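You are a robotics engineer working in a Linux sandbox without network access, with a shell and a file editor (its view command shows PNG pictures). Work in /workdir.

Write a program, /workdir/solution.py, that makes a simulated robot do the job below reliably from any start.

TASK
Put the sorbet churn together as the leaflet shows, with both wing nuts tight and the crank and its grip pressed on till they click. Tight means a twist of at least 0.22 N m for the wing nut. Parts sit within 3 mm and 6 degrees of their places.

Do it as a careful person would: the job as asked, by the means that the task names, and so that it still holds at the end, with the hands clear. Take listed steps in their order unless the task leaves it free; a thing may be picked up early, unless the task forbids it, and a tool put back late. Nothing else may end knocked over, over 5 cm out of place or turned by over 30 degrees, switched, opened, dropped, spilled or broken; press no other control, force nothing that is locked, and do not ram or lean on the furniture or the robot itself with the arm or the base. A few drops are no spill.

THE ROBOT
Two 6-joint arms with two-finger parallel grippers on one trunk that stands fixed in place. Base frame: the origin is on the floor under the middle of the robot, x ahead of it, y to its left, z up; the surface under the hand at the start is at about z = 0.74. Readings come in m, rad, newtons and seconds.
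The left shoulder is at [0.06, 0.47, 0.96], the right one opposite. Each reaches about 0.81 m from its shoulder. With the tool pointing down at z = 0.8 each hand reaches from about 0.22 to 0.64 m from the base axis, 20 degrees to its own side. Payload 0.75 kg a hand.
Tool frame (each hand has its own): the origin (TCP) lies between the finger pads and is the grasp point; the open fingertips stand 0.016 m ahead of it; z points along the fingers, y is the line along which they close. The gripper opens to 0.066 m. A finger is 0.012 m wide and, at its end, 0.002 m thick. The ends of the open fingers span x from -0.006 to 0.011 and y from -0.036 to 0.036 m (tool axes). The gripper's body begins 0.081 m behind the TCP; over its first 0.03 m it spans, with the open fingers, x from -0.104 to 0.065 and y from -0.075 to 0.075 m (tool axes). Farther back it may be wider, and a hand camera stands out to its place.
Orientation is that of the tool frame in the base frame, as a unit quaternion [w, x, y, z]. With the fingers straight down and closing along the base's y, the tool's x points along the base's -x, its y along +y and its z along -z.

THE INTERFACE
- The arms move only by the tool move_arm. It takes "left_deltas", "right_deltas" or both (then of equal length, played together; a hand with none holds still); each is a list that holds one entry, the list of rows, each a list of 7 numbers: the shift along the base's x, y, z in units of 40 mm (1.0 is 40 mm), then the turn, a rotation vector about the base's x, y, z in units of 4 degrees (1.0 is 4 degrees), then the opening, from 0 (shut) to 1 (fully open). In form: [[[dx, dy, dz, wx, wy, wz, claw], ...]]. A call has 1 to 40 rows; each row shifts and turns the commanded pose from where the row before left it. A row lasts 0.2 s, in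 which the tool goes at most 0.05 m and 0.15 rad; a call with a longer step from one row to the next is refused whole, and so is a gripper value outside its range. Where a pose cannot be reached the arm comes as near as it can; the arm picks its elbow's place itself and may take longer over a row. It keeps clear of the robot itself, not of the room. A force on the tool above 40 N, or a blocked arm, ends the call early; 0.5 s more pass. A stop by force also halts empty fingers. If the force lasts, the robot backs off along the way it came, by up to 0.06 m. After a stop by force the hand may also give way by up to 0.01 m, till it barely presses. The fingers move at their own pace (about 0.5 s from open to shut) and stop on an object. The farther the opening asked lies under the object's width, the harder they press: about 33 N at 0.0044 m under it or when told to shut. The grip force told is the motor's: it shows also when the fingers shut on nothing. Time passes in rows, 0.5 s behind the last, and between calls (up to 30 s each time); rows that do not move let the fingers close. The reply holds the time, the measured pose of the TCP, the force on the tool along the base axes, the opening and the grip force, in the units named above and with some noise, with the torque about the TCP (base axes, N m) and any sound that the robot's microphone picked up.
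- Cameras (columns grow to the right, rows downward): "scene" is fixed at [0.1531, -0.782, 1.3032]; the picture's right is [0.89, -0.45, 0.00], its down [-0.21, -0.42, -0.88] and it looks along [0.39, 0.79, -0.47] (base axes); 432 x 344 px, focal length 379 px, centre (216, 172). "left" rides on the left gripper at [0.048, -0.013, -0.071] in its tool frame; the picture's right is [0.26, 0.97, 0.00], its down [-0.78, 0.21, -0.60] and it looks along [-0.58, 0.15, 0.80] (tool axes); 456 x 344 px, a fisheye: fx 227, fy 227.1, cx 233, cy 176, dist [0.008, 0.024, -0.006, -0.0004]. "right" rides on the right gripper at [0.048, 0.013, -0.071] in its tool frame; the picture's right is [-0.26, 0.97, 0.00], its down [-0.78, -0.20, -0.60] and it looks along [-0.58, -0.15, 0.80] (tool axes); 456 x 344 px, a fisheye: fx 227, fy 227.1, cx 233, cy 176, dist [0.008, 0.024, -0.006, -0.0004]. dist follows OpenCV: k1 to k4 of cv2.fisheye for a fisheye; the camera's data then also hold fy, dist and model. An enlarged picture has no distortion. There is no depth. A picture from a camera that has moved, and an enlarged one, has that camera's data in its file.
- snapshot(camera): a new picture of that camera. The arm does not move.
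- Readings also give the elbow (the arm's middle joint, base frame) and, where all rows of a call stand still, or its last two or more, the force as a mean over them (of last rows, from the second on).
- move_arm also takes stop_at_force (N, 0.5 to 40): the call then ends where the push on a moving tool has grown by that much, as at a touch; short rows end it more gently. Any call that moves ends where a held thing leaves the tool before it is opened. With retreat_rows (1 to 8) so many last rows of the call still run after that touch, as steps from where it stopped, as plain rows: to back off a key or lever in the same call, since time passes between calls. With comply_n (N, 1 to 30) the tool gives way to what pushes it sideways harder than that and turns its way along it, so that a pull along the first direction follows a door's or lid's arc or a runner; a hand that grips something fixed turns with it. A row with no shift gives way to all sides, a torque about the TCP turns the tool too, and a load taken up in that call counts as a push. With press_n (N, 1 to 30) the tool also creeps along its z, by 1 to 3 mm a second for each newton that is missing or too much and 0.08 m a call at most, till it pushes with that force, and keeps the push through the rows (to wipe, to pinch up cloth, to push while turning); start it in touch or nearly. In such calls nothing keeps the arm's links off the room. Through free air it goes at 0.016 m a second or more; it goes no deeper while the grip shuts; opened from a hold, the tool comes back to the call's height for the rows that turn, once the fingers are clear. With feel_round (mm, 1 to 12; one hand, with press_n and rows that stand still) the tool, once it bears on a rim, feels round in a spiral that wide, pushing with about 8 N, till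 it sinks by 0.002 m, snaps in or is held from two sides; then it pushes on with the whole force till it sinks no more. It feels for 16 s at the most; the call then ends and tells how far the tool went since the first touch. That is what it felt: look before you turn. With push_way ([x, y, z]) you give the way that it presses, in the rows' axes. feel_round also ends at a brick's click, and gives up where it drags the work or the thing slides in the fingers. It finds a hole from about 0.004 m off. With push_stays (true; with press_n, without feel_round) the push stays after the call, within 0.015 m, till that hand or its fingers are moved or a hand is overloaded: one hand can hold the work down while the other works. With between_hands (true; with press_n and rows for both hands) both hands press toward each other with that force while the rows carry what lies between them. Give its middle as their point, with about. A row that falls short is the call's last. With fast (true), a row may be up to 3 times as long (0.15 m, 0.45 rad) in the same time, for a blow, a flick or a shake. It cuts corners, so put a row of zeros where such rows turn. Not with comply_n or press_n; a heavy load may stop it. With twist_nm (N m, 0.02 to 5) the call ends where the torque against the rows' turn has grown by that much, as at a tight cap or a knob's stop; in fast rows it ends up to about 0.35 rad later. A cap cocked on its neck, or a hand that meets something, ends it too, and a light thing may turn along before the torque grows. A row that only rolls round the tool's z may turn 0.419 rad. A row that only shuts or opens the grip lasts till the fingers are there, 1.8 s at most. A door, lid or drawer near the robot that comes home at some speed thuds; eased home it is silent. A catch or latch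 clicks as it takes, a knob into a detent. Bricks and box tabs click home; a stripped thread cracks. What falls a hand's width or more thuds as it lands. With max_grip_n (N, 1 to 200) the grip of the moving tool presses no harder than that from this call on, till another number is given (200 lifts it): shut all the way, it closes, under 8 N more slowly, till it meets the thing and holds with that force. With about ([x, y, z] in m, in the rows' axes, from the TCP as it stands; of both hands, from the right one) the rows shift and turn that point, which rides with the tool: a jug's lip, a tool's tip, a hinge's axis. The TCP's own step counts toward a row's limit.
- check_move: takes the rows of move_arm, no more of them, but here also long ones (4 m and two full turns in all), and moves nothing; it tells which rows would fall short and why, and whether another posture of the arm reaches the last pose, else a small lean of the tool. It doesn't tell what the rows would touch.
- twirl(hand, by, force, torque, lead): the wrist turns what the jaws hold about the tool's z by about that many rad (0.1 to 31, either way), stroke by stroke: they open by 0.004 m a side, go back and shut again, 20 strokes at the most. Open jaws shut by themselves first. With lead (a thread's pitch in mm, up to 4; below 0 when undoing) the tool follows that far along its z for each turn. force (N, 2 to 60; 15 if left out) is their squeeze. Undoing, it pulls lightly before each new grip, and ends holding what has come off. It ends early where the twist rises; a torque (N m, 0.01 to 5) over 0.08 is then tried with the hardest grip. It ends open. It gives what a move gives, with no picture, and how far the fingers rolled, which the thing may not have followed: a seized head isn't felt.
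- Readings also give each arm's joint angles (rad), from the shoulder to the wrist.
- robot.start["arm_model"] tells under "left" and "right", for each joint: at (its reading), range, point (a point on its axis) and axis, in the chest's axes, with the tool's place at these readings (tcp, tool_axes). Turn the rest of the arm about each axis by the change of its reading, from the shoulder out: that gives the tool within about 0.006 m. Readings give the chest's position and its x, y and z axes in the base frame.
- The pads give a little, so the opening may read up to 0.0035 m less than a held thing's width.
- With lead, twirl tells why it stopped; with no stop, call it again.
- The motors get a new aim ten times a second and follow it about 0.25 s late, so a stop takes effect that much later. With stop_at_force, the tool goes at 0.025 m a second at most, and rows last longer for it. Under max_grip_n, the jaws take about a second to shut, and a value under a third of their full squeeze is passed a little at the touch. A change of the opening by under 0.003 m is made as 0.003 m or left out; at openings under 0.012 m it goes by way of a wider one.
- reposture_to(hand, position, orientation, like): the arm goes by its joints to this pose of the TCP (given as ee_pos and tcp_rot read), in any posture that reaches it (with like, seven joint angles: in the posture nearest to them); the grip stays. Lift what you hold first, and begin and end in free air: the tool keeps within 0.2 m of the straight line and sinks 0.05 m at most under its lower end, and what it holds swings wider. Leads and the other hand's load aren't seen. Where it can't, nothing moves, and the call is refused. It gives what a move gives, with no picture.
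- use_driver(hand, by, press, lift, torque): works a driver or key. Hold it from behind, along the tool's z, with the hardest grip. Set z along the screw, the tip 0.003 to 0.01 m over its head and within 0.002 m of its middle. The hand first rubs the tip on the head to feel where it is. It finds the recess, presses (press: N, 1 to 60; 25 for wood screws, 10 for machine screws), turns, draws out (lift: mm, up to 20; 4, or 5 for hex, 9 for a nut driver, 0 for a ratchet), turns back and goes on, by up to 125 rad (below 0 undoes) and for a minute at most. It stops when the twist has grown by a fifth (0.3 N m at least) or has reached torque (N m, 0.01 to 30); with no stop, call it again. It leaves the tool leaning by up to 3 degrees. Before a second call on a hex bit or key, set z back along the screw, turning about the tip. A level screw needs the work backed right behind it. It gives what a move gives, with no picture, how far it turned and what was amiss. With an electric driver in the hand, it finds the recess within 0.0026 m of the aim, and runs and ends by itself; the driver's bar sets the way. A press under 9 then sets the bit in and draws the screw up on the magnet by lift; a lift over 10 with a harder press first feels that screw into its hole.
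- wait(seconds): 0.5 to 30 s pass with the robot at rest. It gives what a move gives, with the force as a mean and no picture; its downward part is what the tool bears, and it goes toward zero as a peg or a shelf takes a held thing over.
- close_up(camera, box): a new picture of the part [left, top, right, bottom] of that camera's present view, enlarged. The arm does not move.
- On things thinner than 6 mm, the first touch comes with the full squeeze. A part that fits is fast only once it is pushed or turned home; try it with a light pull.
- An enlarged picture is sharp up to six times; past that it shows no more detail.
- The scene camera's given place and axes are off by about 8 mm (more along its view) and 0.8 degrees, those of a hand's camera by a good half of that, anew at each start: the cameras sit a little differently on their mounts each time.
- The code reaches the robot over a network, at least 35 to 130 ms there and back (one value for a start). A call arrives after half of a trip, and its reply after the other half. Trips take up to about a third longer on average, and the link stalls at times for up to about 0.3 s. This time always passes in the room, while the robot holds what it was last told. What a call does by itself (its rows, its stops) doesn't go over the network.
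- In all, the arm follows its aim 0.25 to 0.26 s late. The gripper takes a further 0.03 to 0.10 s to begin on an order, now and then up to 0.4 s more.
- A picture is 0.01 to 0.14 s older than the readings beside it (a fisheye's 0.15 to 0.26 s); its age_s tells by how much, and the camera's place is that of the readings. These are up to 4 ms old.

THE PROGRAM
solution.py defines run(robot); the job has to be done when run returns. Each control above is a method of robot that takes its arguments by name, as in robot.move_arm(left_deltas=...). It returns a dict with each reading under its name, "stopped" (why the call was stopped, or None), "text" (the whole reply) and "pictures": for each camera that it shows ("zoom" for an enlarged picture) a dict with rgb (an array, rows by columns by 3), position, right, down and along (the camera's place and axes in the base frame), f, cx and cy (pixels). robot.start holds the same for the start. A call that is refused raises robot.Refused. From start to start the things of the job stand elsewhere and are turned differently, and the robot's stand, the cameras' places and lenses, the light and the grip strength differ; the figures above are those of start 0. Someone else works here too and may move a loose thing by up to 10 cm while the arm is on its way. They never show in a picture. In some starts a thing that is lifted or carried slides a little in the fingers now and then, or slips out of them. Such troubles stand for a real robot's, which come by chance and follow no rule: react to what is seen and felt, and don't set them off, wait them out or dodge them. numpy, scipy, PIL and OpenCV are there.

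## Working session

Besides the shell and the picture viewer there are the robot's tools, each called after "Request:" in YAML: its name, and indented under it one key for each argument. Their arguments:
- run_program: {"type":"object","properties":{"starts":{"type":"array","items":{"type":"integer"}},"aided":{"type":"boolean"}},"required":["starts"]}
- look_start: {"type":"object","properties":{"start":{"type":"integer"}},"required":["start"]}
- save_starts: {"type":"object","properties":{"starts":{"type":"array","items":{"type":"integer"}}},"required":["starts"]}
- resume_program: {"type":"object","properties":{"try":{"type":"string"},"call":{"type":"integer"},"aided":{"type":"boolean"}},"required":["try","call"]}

Start 0 reads:
clock: 0.0
left_ee_pos: [0.3202, 0.149, 1.0396]
left_tcp_rot: [-0.005, 0.002, 1.0, 0.006]
left_wrist_force: [0.1, -1.7, 0.0]
left_wrist_torque: [0.02, 0.0, 0.02]
left_finger_gap: 0.066
left_gripper_force: 0.1
left_joint angles: [0.888, 0.194, 0.0, 1.388, 0.002, 1.576, 0.885]
left_elbow: [0.1332, 0.3799, 1.2431]
right_ee_pos: [0.3152, -0.1596, 1.0585]
right_tcp_rot: [-0.004, 0.0, 1.0, -0.004]
right_wrist_force: [-0.5, -0.3, -0.1]
right_wrist_torque: [0.03, 0.04, 0.01]
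right_finger_gap: 0.066
right_gripper_force: 0.0
right_joint angles: [0.883, 0.152, 0.0, 1.382, 0.0, 1.62, 0.881]
right_elbow: [0.1261, -0.389, 1.2468]
chest position: [-0.0, -0.0, 0.9599]
chest axes: [[1.0, -0.0002, 0.0], [0.0002, 1.0, 0.0], [0.0, 0.0, 1.0]]
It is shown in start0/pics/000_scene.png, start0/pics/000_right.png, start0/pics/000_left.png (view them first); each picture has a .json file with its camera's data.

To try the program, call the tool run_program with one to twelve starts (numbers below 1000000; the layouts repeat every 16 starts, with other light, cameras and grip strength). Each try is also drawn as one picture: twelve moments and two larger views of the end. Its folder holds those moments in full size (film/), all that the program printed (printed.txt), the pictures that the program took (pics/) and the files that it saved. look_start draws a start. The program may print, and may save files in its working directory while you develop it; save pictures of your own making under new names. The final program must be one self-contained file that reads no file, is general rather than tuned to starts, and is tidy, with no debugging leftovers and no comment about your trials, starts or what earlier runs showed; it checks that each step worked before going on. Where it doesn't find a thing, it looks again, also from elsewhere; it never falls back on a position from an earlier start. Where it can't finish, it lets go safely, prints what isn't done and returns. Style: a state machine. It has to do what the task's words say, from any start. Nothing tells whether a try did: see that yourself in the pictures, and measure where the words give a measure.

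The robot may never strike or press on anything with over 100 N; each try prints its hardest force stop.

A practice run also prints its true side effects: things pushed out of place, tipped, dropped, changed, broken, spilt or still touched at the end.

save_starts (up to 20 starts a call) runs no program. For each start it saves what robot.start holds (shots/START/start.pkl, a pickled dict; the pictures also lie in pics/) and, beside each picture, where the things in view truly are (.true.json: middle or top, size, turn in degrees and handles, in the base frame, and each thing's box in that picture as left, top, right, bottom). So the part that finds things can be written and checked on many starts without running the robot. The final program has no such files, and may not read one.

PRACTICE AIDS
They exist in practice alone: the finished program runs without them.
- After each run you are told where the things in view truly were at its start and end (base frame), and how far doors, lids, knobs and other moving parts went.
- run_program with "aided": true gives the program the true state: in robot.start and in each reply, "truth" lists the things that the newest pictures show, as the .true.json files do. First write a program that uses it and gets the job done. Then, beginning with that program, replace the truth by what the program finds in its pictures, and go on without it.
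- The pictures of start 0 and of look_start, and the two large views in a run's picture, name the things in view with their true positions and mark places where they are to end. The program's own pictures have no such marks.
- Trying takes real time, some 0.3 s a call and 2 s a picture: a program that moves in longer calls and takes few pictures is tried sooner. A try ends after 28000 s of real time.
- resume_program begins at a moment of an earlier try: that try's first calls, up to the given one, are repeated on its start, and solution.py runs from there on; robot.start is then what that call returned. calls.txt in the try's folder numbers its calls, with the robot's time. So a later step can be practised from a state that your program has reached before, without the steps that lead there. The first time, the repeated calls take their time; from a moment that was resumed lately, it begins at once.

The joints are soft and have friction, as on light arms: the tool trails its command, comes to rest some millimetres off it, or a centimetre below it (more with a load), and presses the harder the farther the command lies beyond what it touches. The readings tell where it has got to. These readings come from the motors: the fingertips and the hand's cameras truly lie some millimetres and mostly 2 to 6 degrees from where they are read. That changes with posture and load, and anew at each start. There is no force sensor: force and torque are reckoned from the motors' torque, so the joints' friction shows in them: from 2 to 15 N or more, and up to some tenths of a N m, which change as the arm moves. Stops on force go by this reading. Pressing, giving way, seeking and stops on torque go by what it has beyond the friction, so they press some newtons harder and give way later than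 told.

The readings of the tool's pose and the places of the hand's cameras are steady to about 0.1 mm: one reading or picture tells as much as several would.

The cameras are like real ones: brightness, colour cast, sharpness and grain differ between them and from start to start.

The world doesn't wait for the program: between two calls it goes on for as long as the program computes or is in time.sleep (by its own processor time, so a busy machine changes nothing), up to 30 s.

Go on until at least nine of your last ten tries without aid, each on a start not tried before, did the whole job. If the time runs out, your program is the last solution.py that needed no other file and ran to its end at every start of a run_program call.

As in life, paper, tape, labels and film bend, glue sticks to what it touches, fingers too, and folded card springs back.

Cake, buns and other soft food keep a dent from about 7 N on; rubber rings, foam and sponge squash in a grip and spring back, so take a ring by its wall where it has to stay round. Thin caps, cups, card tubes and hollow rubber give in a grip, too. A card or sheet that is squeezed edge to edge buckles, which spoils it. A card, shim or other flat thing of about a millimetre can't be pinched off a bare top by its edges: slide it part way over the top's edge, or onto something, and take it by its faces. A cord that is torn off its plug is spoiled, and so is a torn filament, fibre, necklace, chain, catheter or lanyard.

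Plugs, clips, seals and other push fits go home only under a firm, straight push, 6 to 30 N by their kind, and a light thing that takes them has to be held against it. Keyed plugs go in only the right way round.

```bash
cd /workdir; ls -laR . | head -50; cat start0/pics/*.json; nproc; free -g
```

```text
.:
total 16
drwxr-xr-x  4 agent agent 4096 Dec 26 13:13 .
drwxr-xr-x 22 root  root  4096 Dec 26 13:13 ..
drwxr-xr-x  2 agent agent 4096 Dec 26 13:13 pics
drwxr-xr-x  3 agent agent 4096 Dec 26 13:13 start0

./pics:
total 8
drwxr-xr-x 2 agent agent 4096 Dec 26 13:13 .
drwxr-xr-x 4 agent agent 4096 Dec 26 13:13 ..

./start0:
total 12
drwxr-xr-x 3 agent agent 4096 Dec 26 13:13 .
drwxr-xr-x 4 agent agent 4096 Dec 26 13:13 ..
drwxr-xr-x 2 agent agent 4096 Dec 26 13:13 pics

./start0/pics:
total 776
drwxr-xr-x 2 agent agent   4096 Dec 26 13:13 .
drwxr-xr-x 3 agent agent   4096 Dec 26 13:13 ..
-rw-r--r-- 1 agent agent    271 Jan  1  1970 000_left.json
-rw-r--r-- 1 agent agent 257629 Jan  1  1970 000_left.png
-rw-r--r-- 1 agent agent    273 Jan  1  1970 000_right.json
-rw-r--r-- 1 agent agent 270928 Jan  1  1970 000_right.png
-rw-r--r-- 1 agent agent    198 Jan  1  1970 000_scene.json
-rw-r--r-- 1 agent agent 237592 Jan  1  1970 000_scene.png
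{"position": [0.2719, 0.1359, 1.1113], "right": [-0.2534, 0.9672, 0.0147], "down": [0.7832, 0.1963, 0.5899], "along": [0.5678, 0.161, -0.8073], "f": 227.0, "cx": 233.0, "cy": 176.0, "fy": 227.1, "dist": [0.008, 0.024, -0.006, -0.0004], "model": "fisheye", "age_s": 0.208}{"position": [0.2675, -0.1465, 1.1298], "right": [0.2547, 0.967, -0.0107], "down": [0.7807, -0.1992, 0.5925], "along": [0.5707, -0.1593, -0.8056], "f": 227.0, "cx": 233.0, "cy": 176.0, "fy": 227.1, "dist": [0.008, 0.024, -0.006, -0.0004], "model": "fisheye", "age_s": 0.19}{"position": [0.1531, -0.782, 1.3032], "right": [0.8948, -0.4465, 0.0], "down": [-0.2114, -0.4236, -0.8808], "along": [0.3933, 0.7881, -0.4735], "f": 378.6, "cx": 216.0, "cy": 172.0, "age_s": 0.049}2
               total        used        free      shared  buff/cache   available
Mem:               3           0           3           0           0           3
Swap:              0           0           0
```

View /workdir/start0/pics/000_scene.png

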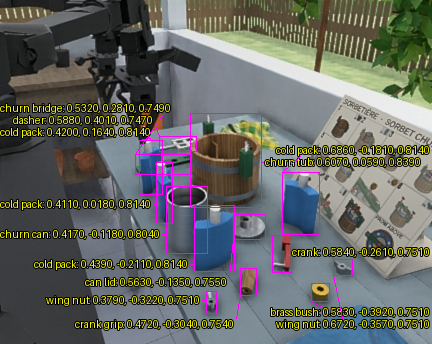

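View /workdir/start0/pics/000_right.png

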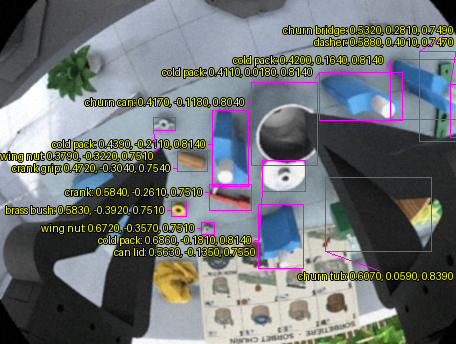

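View /workdir/start0/pics/000_left.png

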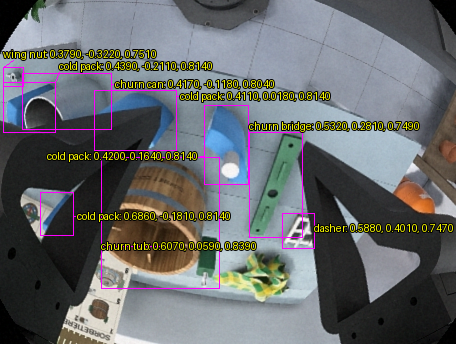

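Request:
save_starts:
  starts: [0,1,2,3,4,5,6,7,8,9,10,11,12,13,14,15]

```text
shots/0: start.pkl, pics/000_scene.true.json, pics/000_right.true.json, pics/000_left.true.json
shots/1: start.pkl, pics/000_scene.true.json, pics/000_right.true.json, pics/000_left.true.json
shots/2: start.pkl, pics/000_scene.true.json, pics/000_right.true.json, pics/000_left.true.json
shots/3: start.pkl, pics/000_scene.true.json, pics/000_right.true.json, pics/000_left.true.json
shots/4: start.pkl, pics/000_scene.true.json, pics/000_right.true.json, pics/000_left.true.json
shots/5: start.pkl, pics/000_scene.true.json, pics/000_right.true.json, pics/000_left.true.json
shots/6: start.pkl, pics/000_scene.true.json, pics/000_right.true.json, pics/000_left.true.json
shots/7: start.pkl, pics/000_scene.true.json, pics/000_right.true.json, pics/000_left.true.json
shots/8: start.pkl, pics/000_scene.true.json, pics/000_right.true.json, pics/000_left.true.json
shots/9: start.pkl, pics/000_scene.true.json, pics/000_right.true.json, pics/000_left.true.json
shots/10: start.pkl, pics/000_scene.true.json, pics/000_right.true.json, pics/000_left.true.json
shots/11: start.pkl, pics/000_scene.true.json, pics/000_right.true.json, pics/000_left.true.json
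shots/12: start.pkl, pics/000_scene.true.json, pics/000_right.true.json, pics/000_left.true.json
shots/13: start.pkl, pics/000_scene.true.json, pics/000_right.true.json, pics/000_left.true.json
shots/14: start.pkl, pics/000_scene.true.json, pics/000_right.true.json, pics/000_left.true.json
shots/15: start.pkl, pics/000_scene.true.json, pics/000_right.true.json, pics/000_left.true.json
```

Request:
look_start:
  start: 1

```text
clock: 0.0
left_ee_pos: [0.3681, 0.1966, 1.0051]
left_tcp_rot: [-0.005, 0.002, 1.0, 0.005]
left_wrist_force: [0.1, -1.0, 0.5]
left_wrist_torque: [0.06, 0.07, 0.02]
left_finger_gap: 0.066
left_gripper_force: 0.1
left_joint angles: [0.726, 0.197, 0.0, 1.499, -0.002, 1.461, 0.723]
left_elbow: [0.1481, 0.3921, 1.242]
right_ee_pos: [0.3249, -0.1358, 1.0533]
right_tcp_rot: [-0.006, -0.002, 1.0, -0.005]
right_wrist_force: [0.2, -0.2, -0.5]
right_wrist_torque: [0.0, -0.02, -0.01]
right_finger_gap: 0.066
right_gripper_force: 0.0
right_joint angles: [0.899, 0.244, 0.0, 1.272, 0.003, 1.641, 0.894]
right_elbow: [0.1409, -0.368, 1.2371]
chest position: [-0.0001, -0.0, 0.9599]
chest axes: [[1.0, -0.0002, 0.0], [0.0002, 1.0, 0.0], [0.0, 0.0, 1.0]]
pictures: runs/002_start1/pics/000_scene.png, runs/002_start1/pics/000_right.png, runs/002_start1/pics/000_left.png
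```

```bash
cd /workdir; ls -R shots/0 runs; cat shots/0/pics/000_scene.true.json; echo; python3 -c "
import pickle
d=pickle.load(open('shots/0/start.pkl','rb'))
for k,v in d.items():
    if k=='pictures':
        for c,p in v.items():
            print(c,{kk:(vv if kk!='rgb' else vv.shape) for kk,vv in p.items()})
    else: print(k,':',v)
"; python3 -V; pip list 2>/dev/null; which gcc g++ cc
```

```text
runs:
002_start1

runs/002_start1:
pics

runs/002_start1/pics:
000_left.json
000_left.png
000_right.json
000_right.png
000_scene.json
000_scene.png

shots/0:
pics
start.pkl

shots/0/pics:
000_left.json
000_left.png
000_left.true.json
000_right.json
000_right.png
000_right.true.json
000_scene.json
000_scene.png
000_scene.true.json
{"time_s": 0.0, "things": [{"name": "churn tub", "centre": [0.607, 0.059, 0.839], "size": [0.252, 0.194, 0.198], "yaw": -90.0, "tilt": 0, "foot_top_z": [0.74, 0.938], "box": [190, 113, 261, 207]}, {"name": "churn can", "centre": [0.417, -0.118, 0.804], "size": [0.09, 0.09, 0.128], "yaw": -3.0, "tilt": 0, "foot_top_z": [0.74, 0.868], "box": [166, 186, 207, 253]}, {"name": "cold pack", "centre": [0.686, -0.181, 0.814], "size": [0.099, 0.037, 0.148], "yaw": 107.0, "tilt": 0, "foot_top_z": [0.74, 0.888], "box": [282, 172, 319, 234]}, {"name": "cold pack", "centre": [0.411, 0.018, 0.814], "size": [0.099, 0.037, 0.148], "yaw": -108.0, "tilt": 0, "foot_top_z": [0.74, 0.888], "box": [156, 162, 172, 223]}, {"name": "cold pack", "centre": [0.439, -0.211, 0.814], "size": [0.099, 0.037, 0.148], "yaw": 5.0, "tilt": 0, "foot_top_z": [0.74, 0.888], "box": [194, 205, 234, 271]}, {"name": "cold pack", "centre": [0.42, 0.164, 0.814], "size": [0.099, 0.037, 0.148], "yaw": -138.0, "tilt": 0, "foot_top_z": [0.74, 0.888], "box": [139, 140, 162, 194]}, {"name": "dasher",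 "centre": [0.588, 0.401, 0.747], "size": [0.079, 0.014, 0.198], "yaw": -90.0, "tilt": 90, "foot_top_z": [0.74, 0.754], "box": [159, 136, 196, 151]}, {"name": "can lid", "centre": [0.563, -0.135, 0.755], "size": [0.094, 0.094, 0.03], "yaw": -84.0, "tilt": 0, "foot_top_z": [0.74, 0.77], "box": [233, 214, 265, 239]}, {"name": "churn bridge", "centre": [0.532, 0.281, 0.749], "size": [0.256, 0.036, 0.018], "yaw": -178.0, "tilt": 0, "foot_top_z": [0.74, 0.758], "box": [135, 154, 191, 174]}, {"name": "brass bush", "centre": [0.583, -0.392, 0.751], "size": [0.032, 0.03, 0.022], "yaw": -132.0, "tilt": 0, "foot_top_z": [0.74, 0.762], "box": [311, 283, 329, 301]}, {"name": "wing nut", "centre": [0.672, -0.357, 0.751], "size": [0.042, 0.02, 0.022], "yaw": -75.0, "tilt": 0, "foot_top_z": [0.74, 0.762], "box": [333, 259, 352, 275]}, {"name": "wing nut", "centre": [0.379, -0.322, 0.751], "size": [0.042, 0.02, 0.022], "yaw": 75.0, "tilt": 0, "foot_top_z": [0.74, 0.762], "box": [206, 291, 216, 313]}, {"name": "crank", "centre": [0.584, -0.261, 0.751], "size": [0.026, 0.095, 0.036], "yaw": -126.0, "tilt": 90, "foot_top_z": [0.735, 0.768], "box": [272, 235, 291, 272]}, {"name": "crank grip", "centre": [0.472, -0.304, 0.754], "size": [0.029, 0.029, 0.055], "yaw": -129.0, "tilt": 86, "foot_top_z": [0.737, 0.77], "box": [240, 268, 256, 295]}]}
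stopped : None
text : clock: 0.0
left_ee_pos: [0.3202, 0.149, 1.0396]
left_tcp_rot: [-0.005, 0.002, 1.0, 0.006]
left_wrist_force: [0.1, -1.7, 0.0]
left_wrist_torque: [0.02, 0.0, 0.02]
left_finger_gap: 0.066
left_gripper_force: 0.1
left_joint angles: [0.888, 0.194, 0.0, 1.388, 0.002, 1.576, 0.885]
left_elbow: [0.1332, 0.3799, 1.2431]
right_ee_pos: [0.3152, -0.1596, 1.0585]
right_tcp_rot: [-0.004, 0.0, 1.0, -0.004]
right_wrist_force: [-0.5, -0.3, -0.1]
right_wrist_torque: [0.03, 0.04, 0.01]
right_finger_gap: 0.066
right_gripper_force: 0.0
right_joint angles: [0.883, 0.152, 0.0, 1.382, 0.0, 1.62, 0.881]
right_elbow: [0.1261, -0.389, 1.2468]
chest position: [-0.0, -0.0, 0.9599]
chest axes: [[1.0, -0.0002, 0.0], [0.0002, 1.0, 0.0], [0.0, 0.0, 1.0]]
clock : 0.0
left_ee_pos : [0.3202, 0.149, 1.0396]
left_tcp_rot : [-0.005, 0.002, 1.0, 0.006]
left_wrist_force : [0.1, -1.7, 0.0]
left_wrist_torque : [0.02, 0.0, 0.02]
left_finger_gap : 0.066
left_gripper_force : 0.1
left_joint angles : [0.888, 0.194, 0.0, 1.388, 0.002, 1.576, 0.885]
left_elbow : [0.1332, 0.3799, 1.2431]
right_ee_pos : [0.3152, -0.1596, 1.0585]
right_tcp_rot : [-0.004, 0.0, 1.0, -0.004]
right_wrist_force : [-0.5, -0.3, -0.1]
right_wrist_torque : [0.03, 0.04, 0.01]
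right_finger_gap : 0.066
right_gripper_force : 0.0
right_joint angles : [0.883, 0.152, 0.0, 1.382, 0.0, 1.62, 0.881]
right_elbow : [0.1261, -0.389, 1.2468]
chest position : [-0.0, -0.0, 0.9599]
chest axes : [[1.0, -0.0002, 0.0], [0.0002, 1.0, 0.0], [0.0, 0.0, 1.0]]
scene {'position': array([ 0.1531, -0.782 ,  1.3032]), 'right': array([ 0.8948, -0.4465,  0.    ]), 'down': array([-0.2114, -0.4236, -0.8808]), 'along': array([ 0.3933,  0.7881, -0.4735]), 'f': 378.6, 'cx': 216.0, 'cy': 172.0, 'age_s': 0.049, 'rgb': (344, 432, 3)}
right {'position': array([ 0.2675, -0.1465,  1.1298]), 'right': array([ 0.2547,  0.967 , -0.0107]), 'down': array([ 0.7807, -0.1992,  0.5925]), 'along': array([ 0.5707, -0.1593, -0.8056]), 'f': 227.0, 'cx': 233.0, 'cy': 176.0, 'fy': 227.1, 'dist': array([ 0.008 ,  0.024 , -0.006 , -0.0004]), 'model': 'fisheye', 'age_s': 0.19, 'rgb': (344, 456, 3)}
left {'position': array([0.2719, 0.1359, 1.1113]), 'right': array([-0.2534,  0.9672,  0.0147]), 'down': array([0.7832, 0.1963, 0.5899]), 'along': array([ 0.5678,  0.161 , -0.8073]), 'f': 227.0, 'cx': 233.0, 'cy': 176.0, 'fy': 227.1, 'dist': array([ 0.008 ,  0.024 , -0.006 , -0.0004]), 'model': 'fisheye', 'age_s': 0.208, 'rgb': (344, 456, 3)}
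arm_model : {'left': {'at': [0.8889, 0.19408, 0.0, 1.38806, 0.00192, 1.57586, 0.88506], 'range': [[-3.05433, 3.05433], [-1.81514, 1.22173], [0.0, 0.0], [0.03491, 3.10669], [-3.05433, 3.05433], [-1.8326, 2.19911], [-3.05433, 3.05433]], 'point': [[0.06, 0.47, -0.048], [0.06, 0.47, 0.0], [0.06, 0.47, 0.0], [0.1333, 0.3797, 0.2829], [0.2593, 0.2244, 0.2806], [0.3224, 0.1468, 0.2795], [0.3211, 0.148, 0.1747]], 'axis': [[0.0, 0.0, -1.0], [0.7764, 0.6302, 0.0], [0.0, 0.0, 0.0], [0.7764, 0.6302, 0.0], [-0.6302, 0.7763, 0.0114], [0.7764, 0.6303, -0.002], [0.0119, -0.0115, 0.9999]], 'slides': [False, False, False, False, False, False, False], 'tcp': [0.3201, 0.1491, 0.0797], 'tool_axes': [[-0.9999, 0.0031, 0.0112], [0.0032, 0.9999, 0.0115], [-0.0111, 0.0115, -0.9999]]}, 'right': {'at': [0.88279, 0.15272, 0.0, 1.3816, 0.00035, 1.61967, 0.88104], 'range': [[-3.05433, 3.05433], [-1.81514, 1.22173], [0.0, 0.0], [0.03491, 3.10669], [-3.05433, 3.05433], [-1.8326, 2.19911], [-3.05433, 3.05433]], 'point': [[0.06, -0.47, -0.0481], [0.06, -0.47, 0.0], [0.06, -0.47, 0.0], [0.1263, -0.3893, 0.2875], [0.2533, -0.2349, 0.2948], [0.3167, -0.1577, 0.2984], [0.3159, -0.1587, 0.1937]], 'axis': [[0.0, 0.0, 1.0], [-0.7725, 0.635, 0.0], [0.0, 0.0, 0.0], [-0.7725, 0.635, 0.0], [0.6346, 0.772, 0.0366], [-0.7725, 0.635, 0.0003], [-0.008, -0.0093, -0.9999]], 'slides': [False, False, False, False, False, False, False], 'tcp': [0.3152, -0.1596, 0.0987], 'tool_axes': [[-1.0, -0.0008, 0.0072], [-0.0009, 1.0, -0.0093], [-0.0072, -0.0093, -0.9999]]}}
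Python 3.13.15which: no gcc in (/usr/local/sbin:/usr/local/bin:/usr/sbin:/usr/bin:/sbin:/bin)
which: no g++ in (/usr/local/sbin:/usr/local/bin:/usr/sbin:/usr/bin:/sbin:/bin)
which: no cc in (/usr/local/sbin:/usr/local/bin:/usr/sbin:/usr/bin:/sbin:/bin)
```

View /workdir/runs/002_start1/pics/000_scene.png

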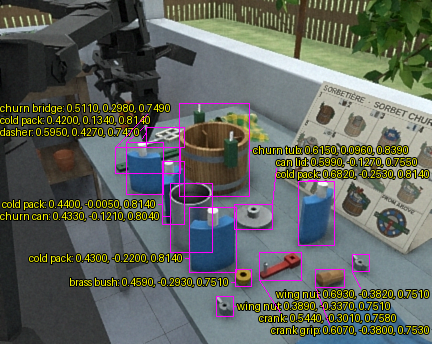

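```bash
cd /workdir; python3 -c "
import numpy, scipy, cv2, PIL
print(numpy.__version__, scipy.__version__, cv2.__version__, PIL.__version__)
import pkgutil
print([m.name for m in pkgutil.iter_modules() if 'site-packages' in str(m.module_finder)])
"
python3 - <<'E'
import json
for s in range(16):
    seen={}
    T=json.load(open(f'/workdir/shots/{s}/pics/000_scene.true.json'))['things']
    print('--',s)
    for t in T:
        print('  ',t['name'],t['centre'],t['size'],t['yaw'],t['tilt'],t['foot_top_z'], {k:v for k,v in t.items() if k not in ('name','centre','size','yaw','tilt','foot_top_z','box')} or '')
E
```

```text
2.3.5 1.16.1 4.12.0 12.3.0
['OpenGL', 'PIL', 'absl', 'etils', 'fsspec', 'glfw', 'importlib_resources', 'mujoco', 'numpy', 'scipy', 'typing_extensions', 'zipp']
-- 0
   churn tub [0.607, 0.059, 0.839] [0.252, 0.194, 0.198] -90.0 0 [0.74, 0.938] 
   churn can [0.417, -0.118, 0.804] [0.09, 0.09, 0.128] -3.0 0 [0.74, 0.868] 
   cold pack [0.686, -0.181, 0.814] [0.099, 0.037, 0.148] 107.0 0 [0.74, 0.888] 
   cold pack [0.411, 0.018, 0.814] [0.099, 0.037, 0.148] -108.0 0 [0.74, 0.888] 
   cold pack [0.439, -0.211, 0.814] [0.099, 0.037, 0.148] 5.0 0 [0.74, 0.888] 
   cold pack [0.42, 0.164, 0.814] [0.099, 0.037, 0.148] -138.0 0 [0.74, 0.888] 
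   dasher [0.588, 0.401, 0.747] [0.079, 0.014, 0.198] -90.0 90 [0.74, 0.754] 
   can lid [0.563, -0.135, 0.755] [0.094, 0.094, 0.03] -84.0 0 [0.74, 0.77] 
   churn bridge [0.532, 0.281, 0.749] [0.256, 0.036, 0.018] -178.0 0 [0.74, 0.758] 
   brass bush [0.583, -0.392, 0.751] [0.032, 0.03, 0.022] -132.0 0 [0.74, 0.762] 
   wing nut [0.672, -0.357, 0.751] [0.042, 0.02, 0.022] -75.0 0 [0.74, 0.762] 
   wing nut [0.379, -0.322, 0.751] [0.042, 0.02, 0.022] 75.0 0 [0.74, 0.762] 
   crank [0.584, -0.261, 0.751] [0.026, 0.095, 0.036] -126.0 90 [0.735, 0.768] 
   crank grip [0.472, -0.304, 0.754] [0.029, 0.029, 0.055] -129.0 86 [0.737, 0.77] 
-- 1
   churn tub [0.615, 0.096, 0.839] [0.252, 0.194, 0.198] -97.0 0 [0.74, 0.938] 
   churn can [0.433, -0.121, 0.804] [0.09, 0.09, 0.128] -4.0 0 [0.74, 0.868] 
   cold pack [0.682, -0.253, 0.814] [0.099, 0.037, 0.148] 9.0 0 [0.74, 0.888] 
   cold pack [0.44, -0.005, 0.814] [0.099, 0.037, 0.148] -134.0 0 [0.74, 0.888] 
   cold pack [0.43, -0.22, 0.814] [0.099, 0.037, 0.148] -15.0 0 [0.74, 0.888] 
   cold pack [0.42, 0.134, 0.814] [0.099, 0.037, 0.148] -41.0 0 [0.74, 0.888] 
   dasher [0.595, 0.427, 0.747] [0.079, 0.014, 0.198] -73.0 90 [0.74, 0.754] 
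   can lid [0.599, -0.127, 0.755] [0.094, 0.094, 0.03] -145.0 0 [0.74, 0.77] 
   churn bridge [0.511, 0.298, 0.749] [0.256, 0.036, 0.018] -177.0 0 [0.74, 0.758] 
   brass bush [0.459, -0.293, 0.751] [0.032, 0.03, 0.022] -2.0 0 [0.74, 0.762] 
   wing nut [0.693, -0.382, 0.751] [0.042, 0.02, 0.022] -94.0 0 [0.74, 0.762] 
   wing nut [0.389, -0.337, 0.751] [0.042, 0.02, 0.022] -79.0 0 [0.74, 0.762] 
   crank [0.544, -0.301, 0.758] [0.026, 0.095, 0.036] -90.0 0 [0.74, 0.776] 
   crank grip [0.607, -0.38, 0.753] [0.029, 0.029, 0.055] -95.0 87 [0.732, 0.775] 
-- 2
   churn tub [0.518, 0.066, 0.839] [0.252, 0.194, 0.198] -89.0 0 [0.74, 0.938] 
   churn can [0.293, -0.095, 0.804] [0.09, 0.09, 0.128] -162.0 0 [0.74, 0.868] 
   cold pack [0.462, -0.13, 0.814] [0.099, 0.037, 0.148] 93.0 0 [0.74, 0.888] 
   cold pack [0.297, 0.035, 0.814] [0.099, 0.037, 0.148] -94.0 0 [0.74, 0.888] 
   cold pack [0.299, -0.192, 0.814] [0.099, 0.037, 0.148] -5.0 0 [0.74, 0.888] 
   cold pack [0.325, 0.171, 0.814] [0.099, 0.037, 0.148] 135.0 0 [0.74, 0.888] 
   dasher [0.511, 0.398, 0.747] [0.079, 0.014, 0.198] -78.0 90 [0.74, 0.754] 
   can lid [0.563, -0.179, 0.755] [0.094, 0.094, 0.03] -173.0 0 [0.74, 0.77] 
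   churn bridge [0.482, 0.287, 0.749] [0.256, 0.036, 0.018] -177.0 0 [0.74, 0.758] 
   brass bush [0.361, -0.305, 0.751] [0.032, 0.03, 0.022] -2.0 0 [0.74, 0.762] 
   wing nut [0.487, -0.384, 0.751] [0.042, 0.02, 0.022] -166.0 0 [0.74, 0.762] 
   wing nut [0.551, -0.277, 0.751] [0.042, 0.02, 0.022] 4.0 0 [0.74, 0.762] 
   crank [0.477, -0.333, 0.751] [0.026, 0.095, 0.036] 179.0 90 [0.735, 0.768] 
   crank grip [0.618, -0.351, 0.754] [0.029, 0.029, 0.055] -83.0 86 [0.737, 0.77] 
-- 3
   churn tub [0.568, -0.032, 0.839] [0.252, 0.194, 0.198] -86.0 0 [0.74, 0.938] 
   churn can [0.388, -0.216, 0.804] [0.09, 0.09, 0.128] -6.0 0 [0.74, 0.868] 
   cold pack [0.552, -0.325, 0.814] [0.099, 0.037, 0.148] 178.0 0 [0.74, 0.888] 
   cold pack [0.378, -0.097, 0.814] [0.099, 0.037, 0.148] 71.0 0 [0.74, 0.888] 
   cold pack [0.386, -0.326, 0.814] [0.099, 0.037, 0.148] 16.0 0 [0.74, 0.888] 
   cold pack [0.338, 0.14, 0.814] [0.099, 0.037, 0.148] -104.0 0 [0.74, 0.888] 
   dasher [0.564, 0.314, 0.747] [0.079, 0.014, 0.198] -117.0 90 [0.74, 0.754] 
   can lid [0.555, -0.235, 0.755] [0.094, 0.094, 0.03] -86.0 0 [0.74, 0.77] 
   churn bridge [0.531, 0.186, 0.749] [0.256, 0.036, 0.018] -179.0 0 [0.74, 0.758] 
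   brass bush [0.68, -0.354, 0.751] [0.032, 0.03, 0.022] 119.0 0 [0.74, 0.762] 
   wing nut [0.365, -0.422, 0.751] [0.042, 0.02, 0.022] -112.0 0 [0.74, 0.762] 
   wing nut [0.466, -0.48, 0.751] [0.042, 0.02, 0.022] 33.0 0 [0.74, 0.762] 
   crank [0.584, -0.411, 0.751] [0.026, 0.095, 0.036] -28.0 90 [0.735, 0.768] 
   crank grip [0.704, -0.425, 0.754] [0.029, 0.029, 0.055] -11.0 86 [0.737, 0.77] 
-- 4
   churn tub [0.496, 0.068, 0.839] [0.252, 0.194, 0.198] -83.0 0 [0.74, 0.938] 
   churn can [0.303, -0.089, 0.804] [0.09, 0.09, 0.128] 176.0 0 [0.74, 0.868] 
   cold pack [0.415, -0.243, 0.814] [0.099, 0.037, 0.148] 176.0 0 [0.74, 0.888] 
   cold pack [0.325, 0.057, 0.814] [0.099, 0.037, 0.148] -86.0 0 [0.74, 0.888] 
   cold pack [0.527, -0.374, 0.814] [0.099, 0.037, 0.148] -176.0 0 [0.74, 0.888] 
   cold pack [0.297, 0.215, 0.814] [0.099, 0.037, 0.148] 86.0 0 [0.74, 0.888] 
   dasher [0.493, 0.347, 0.747] [0.079, 0.014, 0.198] -79.0 90 [0.74, 0.754] 
   can lid [0.493, -0.139, 0.755] [0.094, 0.094, 0.03] -90.0 0 [0.74, 0.77] 
   churn bridge [0.516, 0.245, 0.749] [0.256, 0.036, 0.018] -179.0 0 [0.74, 0.758] 
   brass bush [0.382, -0.369, 0.751] [0.032, 0.03, 0.022] -75.0 0 [0.74, 0.762] 
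   wing nut [0.294, -0.171, 0.751] [0.042, 0.02, 0.022] 8.0 0 [0.74, 0.762] 
   wing nut [0.313, -0.259, 0.751] [0.042, 0.02, 0.022] -74.0 0 [0.74, 0.762] 
   crank [0.513, -0.321, 0.758] [0.026, 0.095, 0.036] -88.0 0 [0.74, 0.776] 
   crank grip [0.294, -0.334, 0.754] [0.029, 0.029, 0.055] -5.0 86 [0.738, 0.77] 
   sorbet churn leaflet [0.739, -0.174, 0.873] [0.42, 0.193, 0.265] -88.0 0 [0.74, 1.005] 
-- 5
   churn tub [0.613, 0.04, 0.839] [0.252, 0.194, 0.198] -70.0 0 [0.74, 0.938] 
   churn can [0.41, -0.144, 0.804] [0.09, 0.09, 0.128] 168.0 0 [0.74, 0.868] 
   cold pack [0.57, -0.29, 0.814] [0.099, 0.037, 0.148] 180.0 0 [0.74, 0.888] 
   cold pack [0.394, -0.026, 0.814] [0.099, 0.037, 0.148] -89.0 0 [0.74, 0.888] 
   cold pack [0.43, -0.27, 0.814] [0.099, 0.037, 0.148] 0.0 0 [0.74, 0.888] 
   cold pack [0.442, 0.118, 0.814] [0.099, 0.037, 0.148] -92.0 0 [0.74, 0.888] 
   dasher [0.614, 0.376, 0.747] [0.079, 0.014, 0.198] -107.0 90 [0.74, 0.754] 
   can lid [0.688, -0.192, 0.755] [0.094, 0.094, 0.03] -59.0 0 [0.74, 0.77] 
   churn bridge [0.526, 0.233, 0.749] [0.256, 0.036, 0.018] 179.0 0 [0.74, 0.758] 
   brass bush [0.582, -0.436, 0.751] [0.032, 0.03, 0.022] -101.0 0 [0.74, 0.762] 
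   wing nut [0.771, -0.319, 0.751] [0.042, 0.02, 0.022] -172.0 0 [0.74, 0.762] 
   wing nut [0.503, -0.437, 0.751] [0.042, 0.02, 0.022] -111.0 0 [0.74, 0.762] 
   crank [0.569, -0.358, 0.758] [0.026, 0.095, 0.036] -96.0 0 [0.74, 0.776] 
   crank grip [0.395, -0.379, 0.753] [0.029, 0.029, 0.055] 169.0 87 [0.732, 0.775] 
-- 6
   churn tub [0.498, 0.036, 0.839] [0.252, 0.194, 0.198] -103.0 0 [0.74, 0.938] 
   churn can [0.34, -0.17, 0.804] [0.09, 0.09, 0.128] 0.0 0 [0.74, 0.868] 
   cold pack [0.47, -0.29, 0.814] [0.099, 0.037, 0.148] -180.0 0 [0.74, 0.888] 
   cold pack [0.302, -0.069, 0.814] [0.099, 0.037, 0.148] -154.0 0 [0.74, 0.888] 
   cold pack [0.328, -0.262, 0.814] [0.099, 0.037, 0.148] -9.0 0 [0.74, 0.888] 
   cold pack [0.295, 0.113, 0.814] [0.099, 0.037, 0.148] 102.0 0 [0.74, 0.888] 
   dasher [0.523, 0.374, 0.747] [0.079, 0.014, 0.198] -98.0 90 [0.74, 0.754] 
   can lid [0.479, -0.187, 0.755] [0.094, 0.094, 0.03] -28.0 0 [0.74, 0.77] 
   churn bridge [0.481, 0.242, 0.749] [0.256, 0.036, 0.018] 180.0 0 [0.74, 0.758] 
   brass bush [0.301, -0.321, 0.751] [0.032, 0.03, 0.022] -84.0 0 [0.74, 0.762] 
   wing nut [0.349, -0.441, 0.751] [0.042, 0.02, 0.022] -51.0 0 [0.74, 0.762] 
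   wing nut [0.364, -0.361, 0.751] [0.042, 0.02, 0.022] -131.0 0 [0.74, 0.762] 
   crank [0.464, -0.373, 0.758] [0.026, 0.095, 0.036] -79.0 0 [0.74, 0.776] 
   crank grip [0.548, -0.374, 0.753] [0.029, 0.029, 0.055] 156.0 87 [0.732, 0.775] 
-- 7
   churn tub [0.508, -0.069, 0.839] [0.252, 0.194, 0.198] -6.0 0 [0.74, 0.938] 
   churn can [0.317, -0.273, 0.804] [0.09, 0.09, 0.128] -10.0 0 [0.74, 0.868] 
   cold pack [0.597, -0.285, 0.814] [0.099, 0.037, 0.148] 51.0 0 [0.74, 0.888] 
   cold pack [0.301, -0.111, 0.814] [0.099, 0.037, 0.148] -162.0 0 [0.74, 0.888] 
   cold pack [0.324, -0.369, 0.814] [0.099, 0.037, 0.148] -1.0 0 [0.74, 0.888] 
   cold pack [0.323, 0.038, 0.814] [0.099, 0.037, 0.148] -85.0 0 [0.74, 0.888] 
   dasher [0.471, 0.275, 0.747] [0.079, 0.014, 0.198] -80.0 90 [0.74, 0.754] 
   can lid [0.464, -0.302, 0.755] [0.094, 0.094, 0.03] -106.0 0 [0.74, 0.77] 
   churn bridge [0.489, 0.139, 0.749] [0.256, 0.036, 0.018] 175.0 0 [0.74, 0.758] 
   brass bush [0.594, -0.509, 0.751] [0.032, 0.03, 0.022] 5.0 0 [0.74, 0.762] 
   wing nut [0.378, -0.538, 0.751] [0.042, 0.02, 0.022] -123.0 0 [0.74, 0.762] 
   wing nut [0.297, -0.542, 0.751] [0.042, 0.02, 0.022] 128.0 0 [0.74, 0.762] 
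   crank [0.464, -0.436, 0.751] [0.026, 0.095, 0.036] -121.0 90 [0.735, 0.768] 
   crank grip [0.282, -0.44, 0.753] [0.029, 0.029, 0.055] 164.0 86 [0.733, 0.774] 
   folded blue t-shirt [0.431, -0.705, 0.771] [0.189, 0.229, 0.021] -89.0 0 [0.761, 0.782] 
   folded blue t-shirt [0.43, -0.713, 0.75] [0.189, 0.229, 0.021] -91.0 0 [0.738, 0.762] 
-- 8
   churn tub [0.485, 0.005, 0.839] [0.252, 0.194, 0.198] -98.0 0 [0.74, 0.938] 
   churn can [0.269, -0.181, 0.804] [0.09, 0.09, 0.128] -36.0 0 [0.74, 0.868] 
   cold pack [0.444, -0.292, 0.814] [0.099, 0.037, 0.148] 78.0 0 [0.74, 0.888] 
   cold pack [0.289, -0.047, 0.814] [0.099, 0.037, 0.148] -87.0 0 [0.74, 0.888] 
   cold pack [0.335, -0.353, 0.814] [0.099, 0.037, 0.148] -7.0 0 [0.74, 0.888] 
   cold pack [0.29, 0.064, 0.814] [0.099, 0.037, 0.148] 15.0 0 [0.74, 0.888] 
   dasher [0.52, 0.282, 0.747] [0.079, 0.014, 0.198] -83.0 90 [0.74, 0.754] 
   can lid [0.567, -0.244, 0.755] [0.094, 0.094, 0.03] 129.0 0 [0.74, 0.77] 
   churn bridge [0.395, 0.185, 0.749] [0.256, 0.036, 0.018] -178.0 0 [0.74, 0.758] 
   brass bush [0.346, -0.497, 0.751] [0.032, 0.03, 0.022] -11.0 0 [0.74, 0.762] 
   wing nut [0.581, -0.462, 0.751] [0.042, 0.02, 0.022] -29.0 0 [0.74, 0.762] 
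   wing nut [0.506, -0.487, 0.751] [0.042, 0.02, 0.022] 132.0 0 [0.74, 0.762] 
   crank [0.497, -0.39, 0.758] [0.026, 0.095, 0.036] -75.0 0 [0.74, 0.776] 
   crank grip [0.378, -0.433, 0.753] [0.029, 0.029, 0.055] -133.0 87 [0.732, 0.775] 
-- 9
   churn tub [0.5, 0.11, 0.839] [0.252, 0.194, 0.198] -81.0 0 [0.74, 0.938] 
   churn can [0.331, -0.111, 0.804] [0.09, 0.09, 0.128] -128.0 0 [0.74, 0.868] 
   cold pack [0.471, -0.233, 0.814] [0.099, 0.037, 0.148] -173.0 0 [0.74, 0.888] 
   cold pack [0.313, 0.01, 0.814] [0.099, 0.037, 0.148] -31.0 0 [0.74, 0.888] 
   cold pack [0.327, -0.257, 0.814] [0.099, 0.037, 0.148] 12.0 0 [0.74, 0.888] 
   cold pack [0.318, 0.134, 0.814] [0.099, 0.037, 0.148] -9.0 0 [0.74, 0.888] 
   dasher [0.467, 0.372, 0.747] [0.079, 0.014, 0.198] -82.0 90 [0.74, 0.754] 
   can lid [0.489, -0.123, 0.755] [0.094, 0.094, 0.03] -85.0 0 [0.74, 0.77] 
   churn bridge [0.284, 0.305, 0.749] [0.256, 0.036, 0.018] 83.0 0 [0.74, 0.758] 
   brass bush [0.535, -0.303, 0.751] [0.032, 0.03, 0.022] -83.0 0 [0.74, 0.762] 
   wing nut [0.594, -0.394, 0.751] [0.042, 0.02, 0.022] 52.0 0 [0.74, 0.762] 
   wing nut [0.603, -0.332, 0.751] [0.042, 0.02, 0.022] -84.0 0 [0.74, 0.762] 
   crank [0.438, -0.338, 0.751] [0.026, 0.095, 0.036] -80.0 90 [0.735, 0.768] 
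   crank grip [0.347, -0.352, 0.754] [0.029, 0.029, 0.055] -172.0 86 [0.737, 0.77] 
-- 10
   churn tub [0.576, -0.04, 0.839] [0.252, 0.194, 0.198] -173.0 0 [0.74, 0.938] 
   churn can [0.39, -0.22, 0.804] [0.09, 0.09, 0.128] 0.0 0 [0.74, 0.868] 
   cold pack [0.507, -0.236, 0.814] [0.099, 0.037, 0.148] -83.0 0 [0.74, 0.888] 
   cold pack [0.346, 0.001, 0.814] [0.099, 0.037, 0.148] 43.0 0 [0.74, 0.888] 
   cold pack [0.378, -0.314, 0.814] [0.099, 0.037, 0.148] -3.0 0 [0.74, 0.888] 
   cold pack [0.314, -0.205, 0.814] [0.099, 0.037, 0.148] 90.0 0 [0.74, 0.888] 
   dasher [0.511, 0.242, 0.747] [0.079, 0.014, 0.198] -87.0 90 [0.74, 0.754] 
   can lid [0.638, -0.26, 0.755] [0.094, 0.094, 0.03] 144.0 0 [0.74, 0.77] 
   churn bridge [0.46, 0.125, 0.749] [0.256, 0.036, 0.018] -178.0 0 [0.74, 0.758] 
   brass bush [0.472, -0.475, 0.751] [0.032, 0.03, 0.022] -59.0 0 [0.74, 0.762] 
   wing nut [0.687, -0.405, 0.751] [0.042, 0.02, 0.022] -58.0 0 [0.74, 0.762] 
   wing nut [0.359, -0.394, 0.751] [0.042, 0.02, 0.022] -105.0 0 [0.74, 0.762] 
   crank [0.557, -0.426, 0.758] [0.026, 0.095, 0.036] -90.0 0 [0.74, 0.776] 
   crank grip [0.433, -0.381, 0.754] [0.029, 0.029, 0.055] 168.0 86 [0.737, 0.77] 
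-- 11
   churn tub [0.551, -0.045, 0.839] [0.252, 0.194, 0.198] -98.0 0 [0.74, 0.938] 
   churn can [0.345, -0.279, 0.804] [0.09, 0.09, 0.128] 94.0 0 [0.74, 0.868] 
   cold pack [0.463, -0.306, 0.814] [0.099, 0.037, 0.148] -179.0 0 [0.74, 0.888] 
   cold pack [0.377, -0.157, 0.814] [0.099, 0.037, 0.148] 88.0 0 [0.74, 0.888] 
   cold pack [0.387, -0.375, 0.814] [0.099, 0.037, 0.148] -3.0 0 [0.74, 0.888] 
   cold pack [0.349, -0.026, 0.814] [0.099, 0.037, 0.148] 80.0 0 [0.74, 0.888] 
   dasher [0.564, 0.274, 0.747] [0.079, 0.014, 0.198] -70.0 90 [0.74, 0.754] 
   can lid [0.633, -0.339, 0.755] [0.094, 0.094, 0.03] 79.0 0 [0.74, 0.77] 
   churn bridge [0.439, 0.147, 0.749] [0.256, 0.036, 0.018] 177.0 0 [0.74, 0.758] 
   brass bush [0.651, -0.432, 0.751] [0.032, 0.03, 0.022] 159.0 0 [0.74, 0.762] 
   wing nut [0.626, -0.527, 0.751] [0.042, 0.02, 0.022] -86.0 0 [0.74, 0.762] 
   wing nut [0.47, -0.546, 0.751] [0.042, 0.02, 0.022] 72.0 0 [0.74, 0.762] 
   crank [0.479, -0.473, 0.758] [0.026, 0.095, 0.036] -83.0 0 [0.74, 0.776] 
   crank grip [0.385, -0.446, 0.753] [0.029, 0.029, 0.055] -167.0 86 [0.733, 0.774] 
-- 12
   churn tub [0.448, 0.064, 0.839] [0.252, 0.194, 0.198] -89.0 0 [0.74, 0.938] 
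   churn can [0.283, -0.183, 0.804] [0.09, 0.09, 0.128] -13.0 0 [0.74, 0.868] 
   cold pack [0.439, -0.291, 0.814] [0.099, 0.037, 0.148] 174.0 0 [0.74, 0.888] 
   cold pack [0.277, -0.005, 0.814] [0.099, 0.037, 0.148] 167.0 0 [0.74, 0.888] 
   cold pack [0.279, -0.272, 0.814] [0.099, 0.037, 0.148] -1.0 0 [0.74, 0.888] 
   cold pack [0.26, 0.145, 0.814] [0.099, 0.037, 0.148] -121.0 0 [0.74, 0.888] 
   dasher [0.439, 0.348, 0.747] [0.079, 0.014, 0.198] -78.0 90 [0.74, 0.754] 
   can lid [0.463, -0.149, 0.755] [0.094, 0.094, 0.03] -17.0 0 [0.74, 0.77] 
   churn bridge [0.38, 0.248, 0.749] [0.256, 0.036, 0.018] 179.0 0 [0.74, 0.758] 
   brass bush [0.329, -0.365, 0.751] [0.032, 0.03, 0.022] 50.0 0 [0.74, 0.762] 
   wing nut [0.543, -0.325, 0.751] [0.042, 0.02, 0.022] -56.0 0 [0.74, 0.762] 
   wing nut [0.25, -0.087, 0.751] [0.042, 0.02, 0.022] -166.0 0 [0.74, 0.762] 
   crank [0.424, -0.409, 0.751] [0.026, 0.095, 0.036] -24.0 90 [0.735, 0.768] 
   crank grip [0.534, -0.447, 0.753] [0.029, 0.029, 0.055] -45.0 86 [0.735, 0.772] 
   sorbet churn leaflet [0.726, -0.245, 0.873] [0.42, 0.193, 0.265] -77.0 0 [0.74, 1.005] 
   folded blue t-shirt [0.381, -0.605, 0.771] [0.189, 0.229, 0.021] -89.0 0 [0.761, 0.782] 
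-- 13
   churn tub [0.539, 0.152, 0.839] [0.252, 0.194, 0.198] -84.0 0 [0.74, 0.938] 
   churn can [0.379, -0.062, 0.804] [0.09, 0.09, 0.128] 18.0 0 [0.74, 0.868] 
   cold pack [0.617, -0.202, 0.814] [0.099, 0.037, 0.148] 172.0 0 [0.74, 0.888] 
   cold pack [0.354, 0.069, 0.814] [0.099, 0.037, 0.148] 100.0 0 [0.74, 0.888] 
   cold pack [0.378, -0.16, 0.814] [0.099, 0.037, 0.148] 2.0 0 [0.74, 0.888] 
   cold pack [0.374, 0.231, 0.814] [0.099, 0.037, 0.148] 84.0 0 [0.74, 0.888] 
   dasher [0.537, 0.477, 0.747] [0.079, 0.014, 0.198] -113.0 90 [0.74, 0.754] 
   can lid [0.618, -0.097, 0.755] [0.094, 0.094, 0.03] 72.0 0 [0.74, 0.77] 
   churn bridge [0.515, 0.346, 0.749] [0.256, 0.036, 0.018] 179.0 0 [0.74, 0.758] 
   brass bush [0.42, -0.239, 0.751] [0.032, 0.03, 0.022] 167.0 0 [0.74, 0.762] 
   wing nut [0.375, -0.308, 0.751] [0.042, 0.02, 0.022] 99.0 0 [0.74, 0.762] 
   wing nut [0.468, -0.334, 0.751] [0.042, 0.02, 0.022] 179.0 0 [0.74, 0.762] 
   crank [0.505, -0.263, 0.758] [0.026, 0.095, 0.036] -84.0 0 [0.74, 0.776] 
   crank grip [0.347, -0.245, 0.754] [0.029, 0.029, 0.055] -152.0 86 [0.737, 0.77] 
-- 14
   churn tub [0.465, 0.032, 0.839] [0.252, 0.194, 0.198] -99.0 0 [0.74, 0.938] 
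   churn can [0.272, -0.176, 0.804] [0.09, 0.09, 0.128] 6.0 0 [0.74, 0.868] 
   cold pack [0.408, -0.2, 0.814] [0.099, 0.037, 0.148] -121.0 0 [0.74, 0.888] 
   cold pack [0.266, -0.07, 0.814] [0.099, 0.037, 0.148] -19.0 0 [0.74, 0.888] 
   cold pack [0.28, -0.27, 0.814] [0.099, 0.037, 0.148] 0.0 0 [0.74, 0.888] 
   cold pack [0.267, 0.111, 0.814] [0.099, 0.037, 0.148] 46.0 0 [0.74, 0.888] 
   dasher [0.428, 0.373, 0.747] [0.079, 0.014, 0.198] -63.0 90 [0.74, 0.754] 
   can lid [0.531, -0.263, 0.755] [0.094, 0.094, 0.03] 7.0 0 [0.74, 0.77] 
   churn bridge [0.329, 0.244, 0.749] [0.256, 0.036, 0.018] 180.0 0 [0.74, 0.758] 
   brass bush [0.289, -0.4, 0.751] [0.032, 0.03, 0.022] -90.0 0 [0.74, 0.762] 
   wing nut [0.312, -0.343, 0.751] [0.042, 0.02, 0.022] -7.0 0 [0.74, 0.762] 
   wing nut [0.401, -0.444, 0.751] [0.042, 0.02, 0.022] 105.0 0 [0.74, 0.762] 
   crank [0.495, -0.411, 0.751] [0.026, 0.095, 0.036] 15.0 90 [0.735, 0.768] 
   crank grip [0.221, -0.349, 0.753] [0.029, 0.029, 0.055] -178.0 87 [0.732, 0.775] 
-- 15
   churn tub [0.464, -0.052, 0.839] [0.252, 0.194, 0.198] 2.0 0 [0.74, 0.938] 
   churn can [0.287, -0.224, 0.804] [0.09, 0.09, 0.128] -5.0 0 [0.74, 0.868] 
   cold pack [0.403, -0.321, 0.814] [0.099, 0.037, 0.148] 169.0 0 [0.74, 0.888] 
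   cold pack [0.232, -0.079, 0.814] [0.099, 0.037, 0.148] -75.0 0 [0.74, 0.888] 
   cold pack [0.272, -0.329, 0.814] [0.099, 0.037, 0.148] -15.0 0 [0.74, 0.888] 
   cold pack [0.228, 0.1, 0.814] [0.099, 0.037, 0.148] -100.0 0 [0.74, 0.888] 
   dasher [0.374, 0.243, 0.747] [0.079, 0.014, 0.198] -99.0 90 [0.74, 0.754] 
   can lid [0.526, -0.311, 0.755] [0.094, 0.094, 0.03] -92.0 0 [0.74, 0.77] 
   churn bridge [0.427, 0.1, 0.749] [0.256, 0.036, 0.018] -1.0 0 [0.74, 0.758] 
   brass bush [0.555, -0.491, 0.751] [0.032, 0.03, 0.022] -95.0 0 [0.74, 0.762] 
   wing nut [0.346, -0.471, 0.751] [0.042, 0.02, 0.022] 132.0 0 [0.74, 0.762] 
   wing nut [0.271, -0.485, 0.751] [0.042, 0.02, 0.022] 108.0 0 [0.74, 0.762] 
   crank [0.469, -0.446, 0.751] [0.026, 0.095, 0.036] 55.0 90 [0.735, 0.768] 
   crank grip [0.227, -0.414, 0.753] [0.029, 0.029, 0.055] -140.0 87 [0.732, 0.775] 
```

```bash
cd /workdir; cat > solution.py <<'E'
import numpy as np
from PIL import Image
def run(robot):
    for i,(cam,box) in enumerate([("scene",[300,80,432,280]),("scene",[320,85,400,160]),("scene",[370,85,432,160]),("scene",[310,140,390,215]),("scene",[360,140,432,215]),("scene",[300,190,380,270]),("scene",[355,190,432,280]),
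        ("scene",[185,105,275,210]),("scene",[130,125,210,190]),("scene",[160,170,270,275]),("scene",[195,225,300,320]),("scene",[265,225,360,310]),("right",[195,230,360,344]),("left",[90,150,230,295]),("left",[230,120,330,260])]):
        r=robot.close_up(camera=cam,box=box)
        p=r['pictures']
        print(i,cam,box,list(p.keys()),{k:(v if k!='rgb' else v.shape) for k,v in p['zoom'].items()})
        print(r['text'])
E
```

```text
(no output)
```

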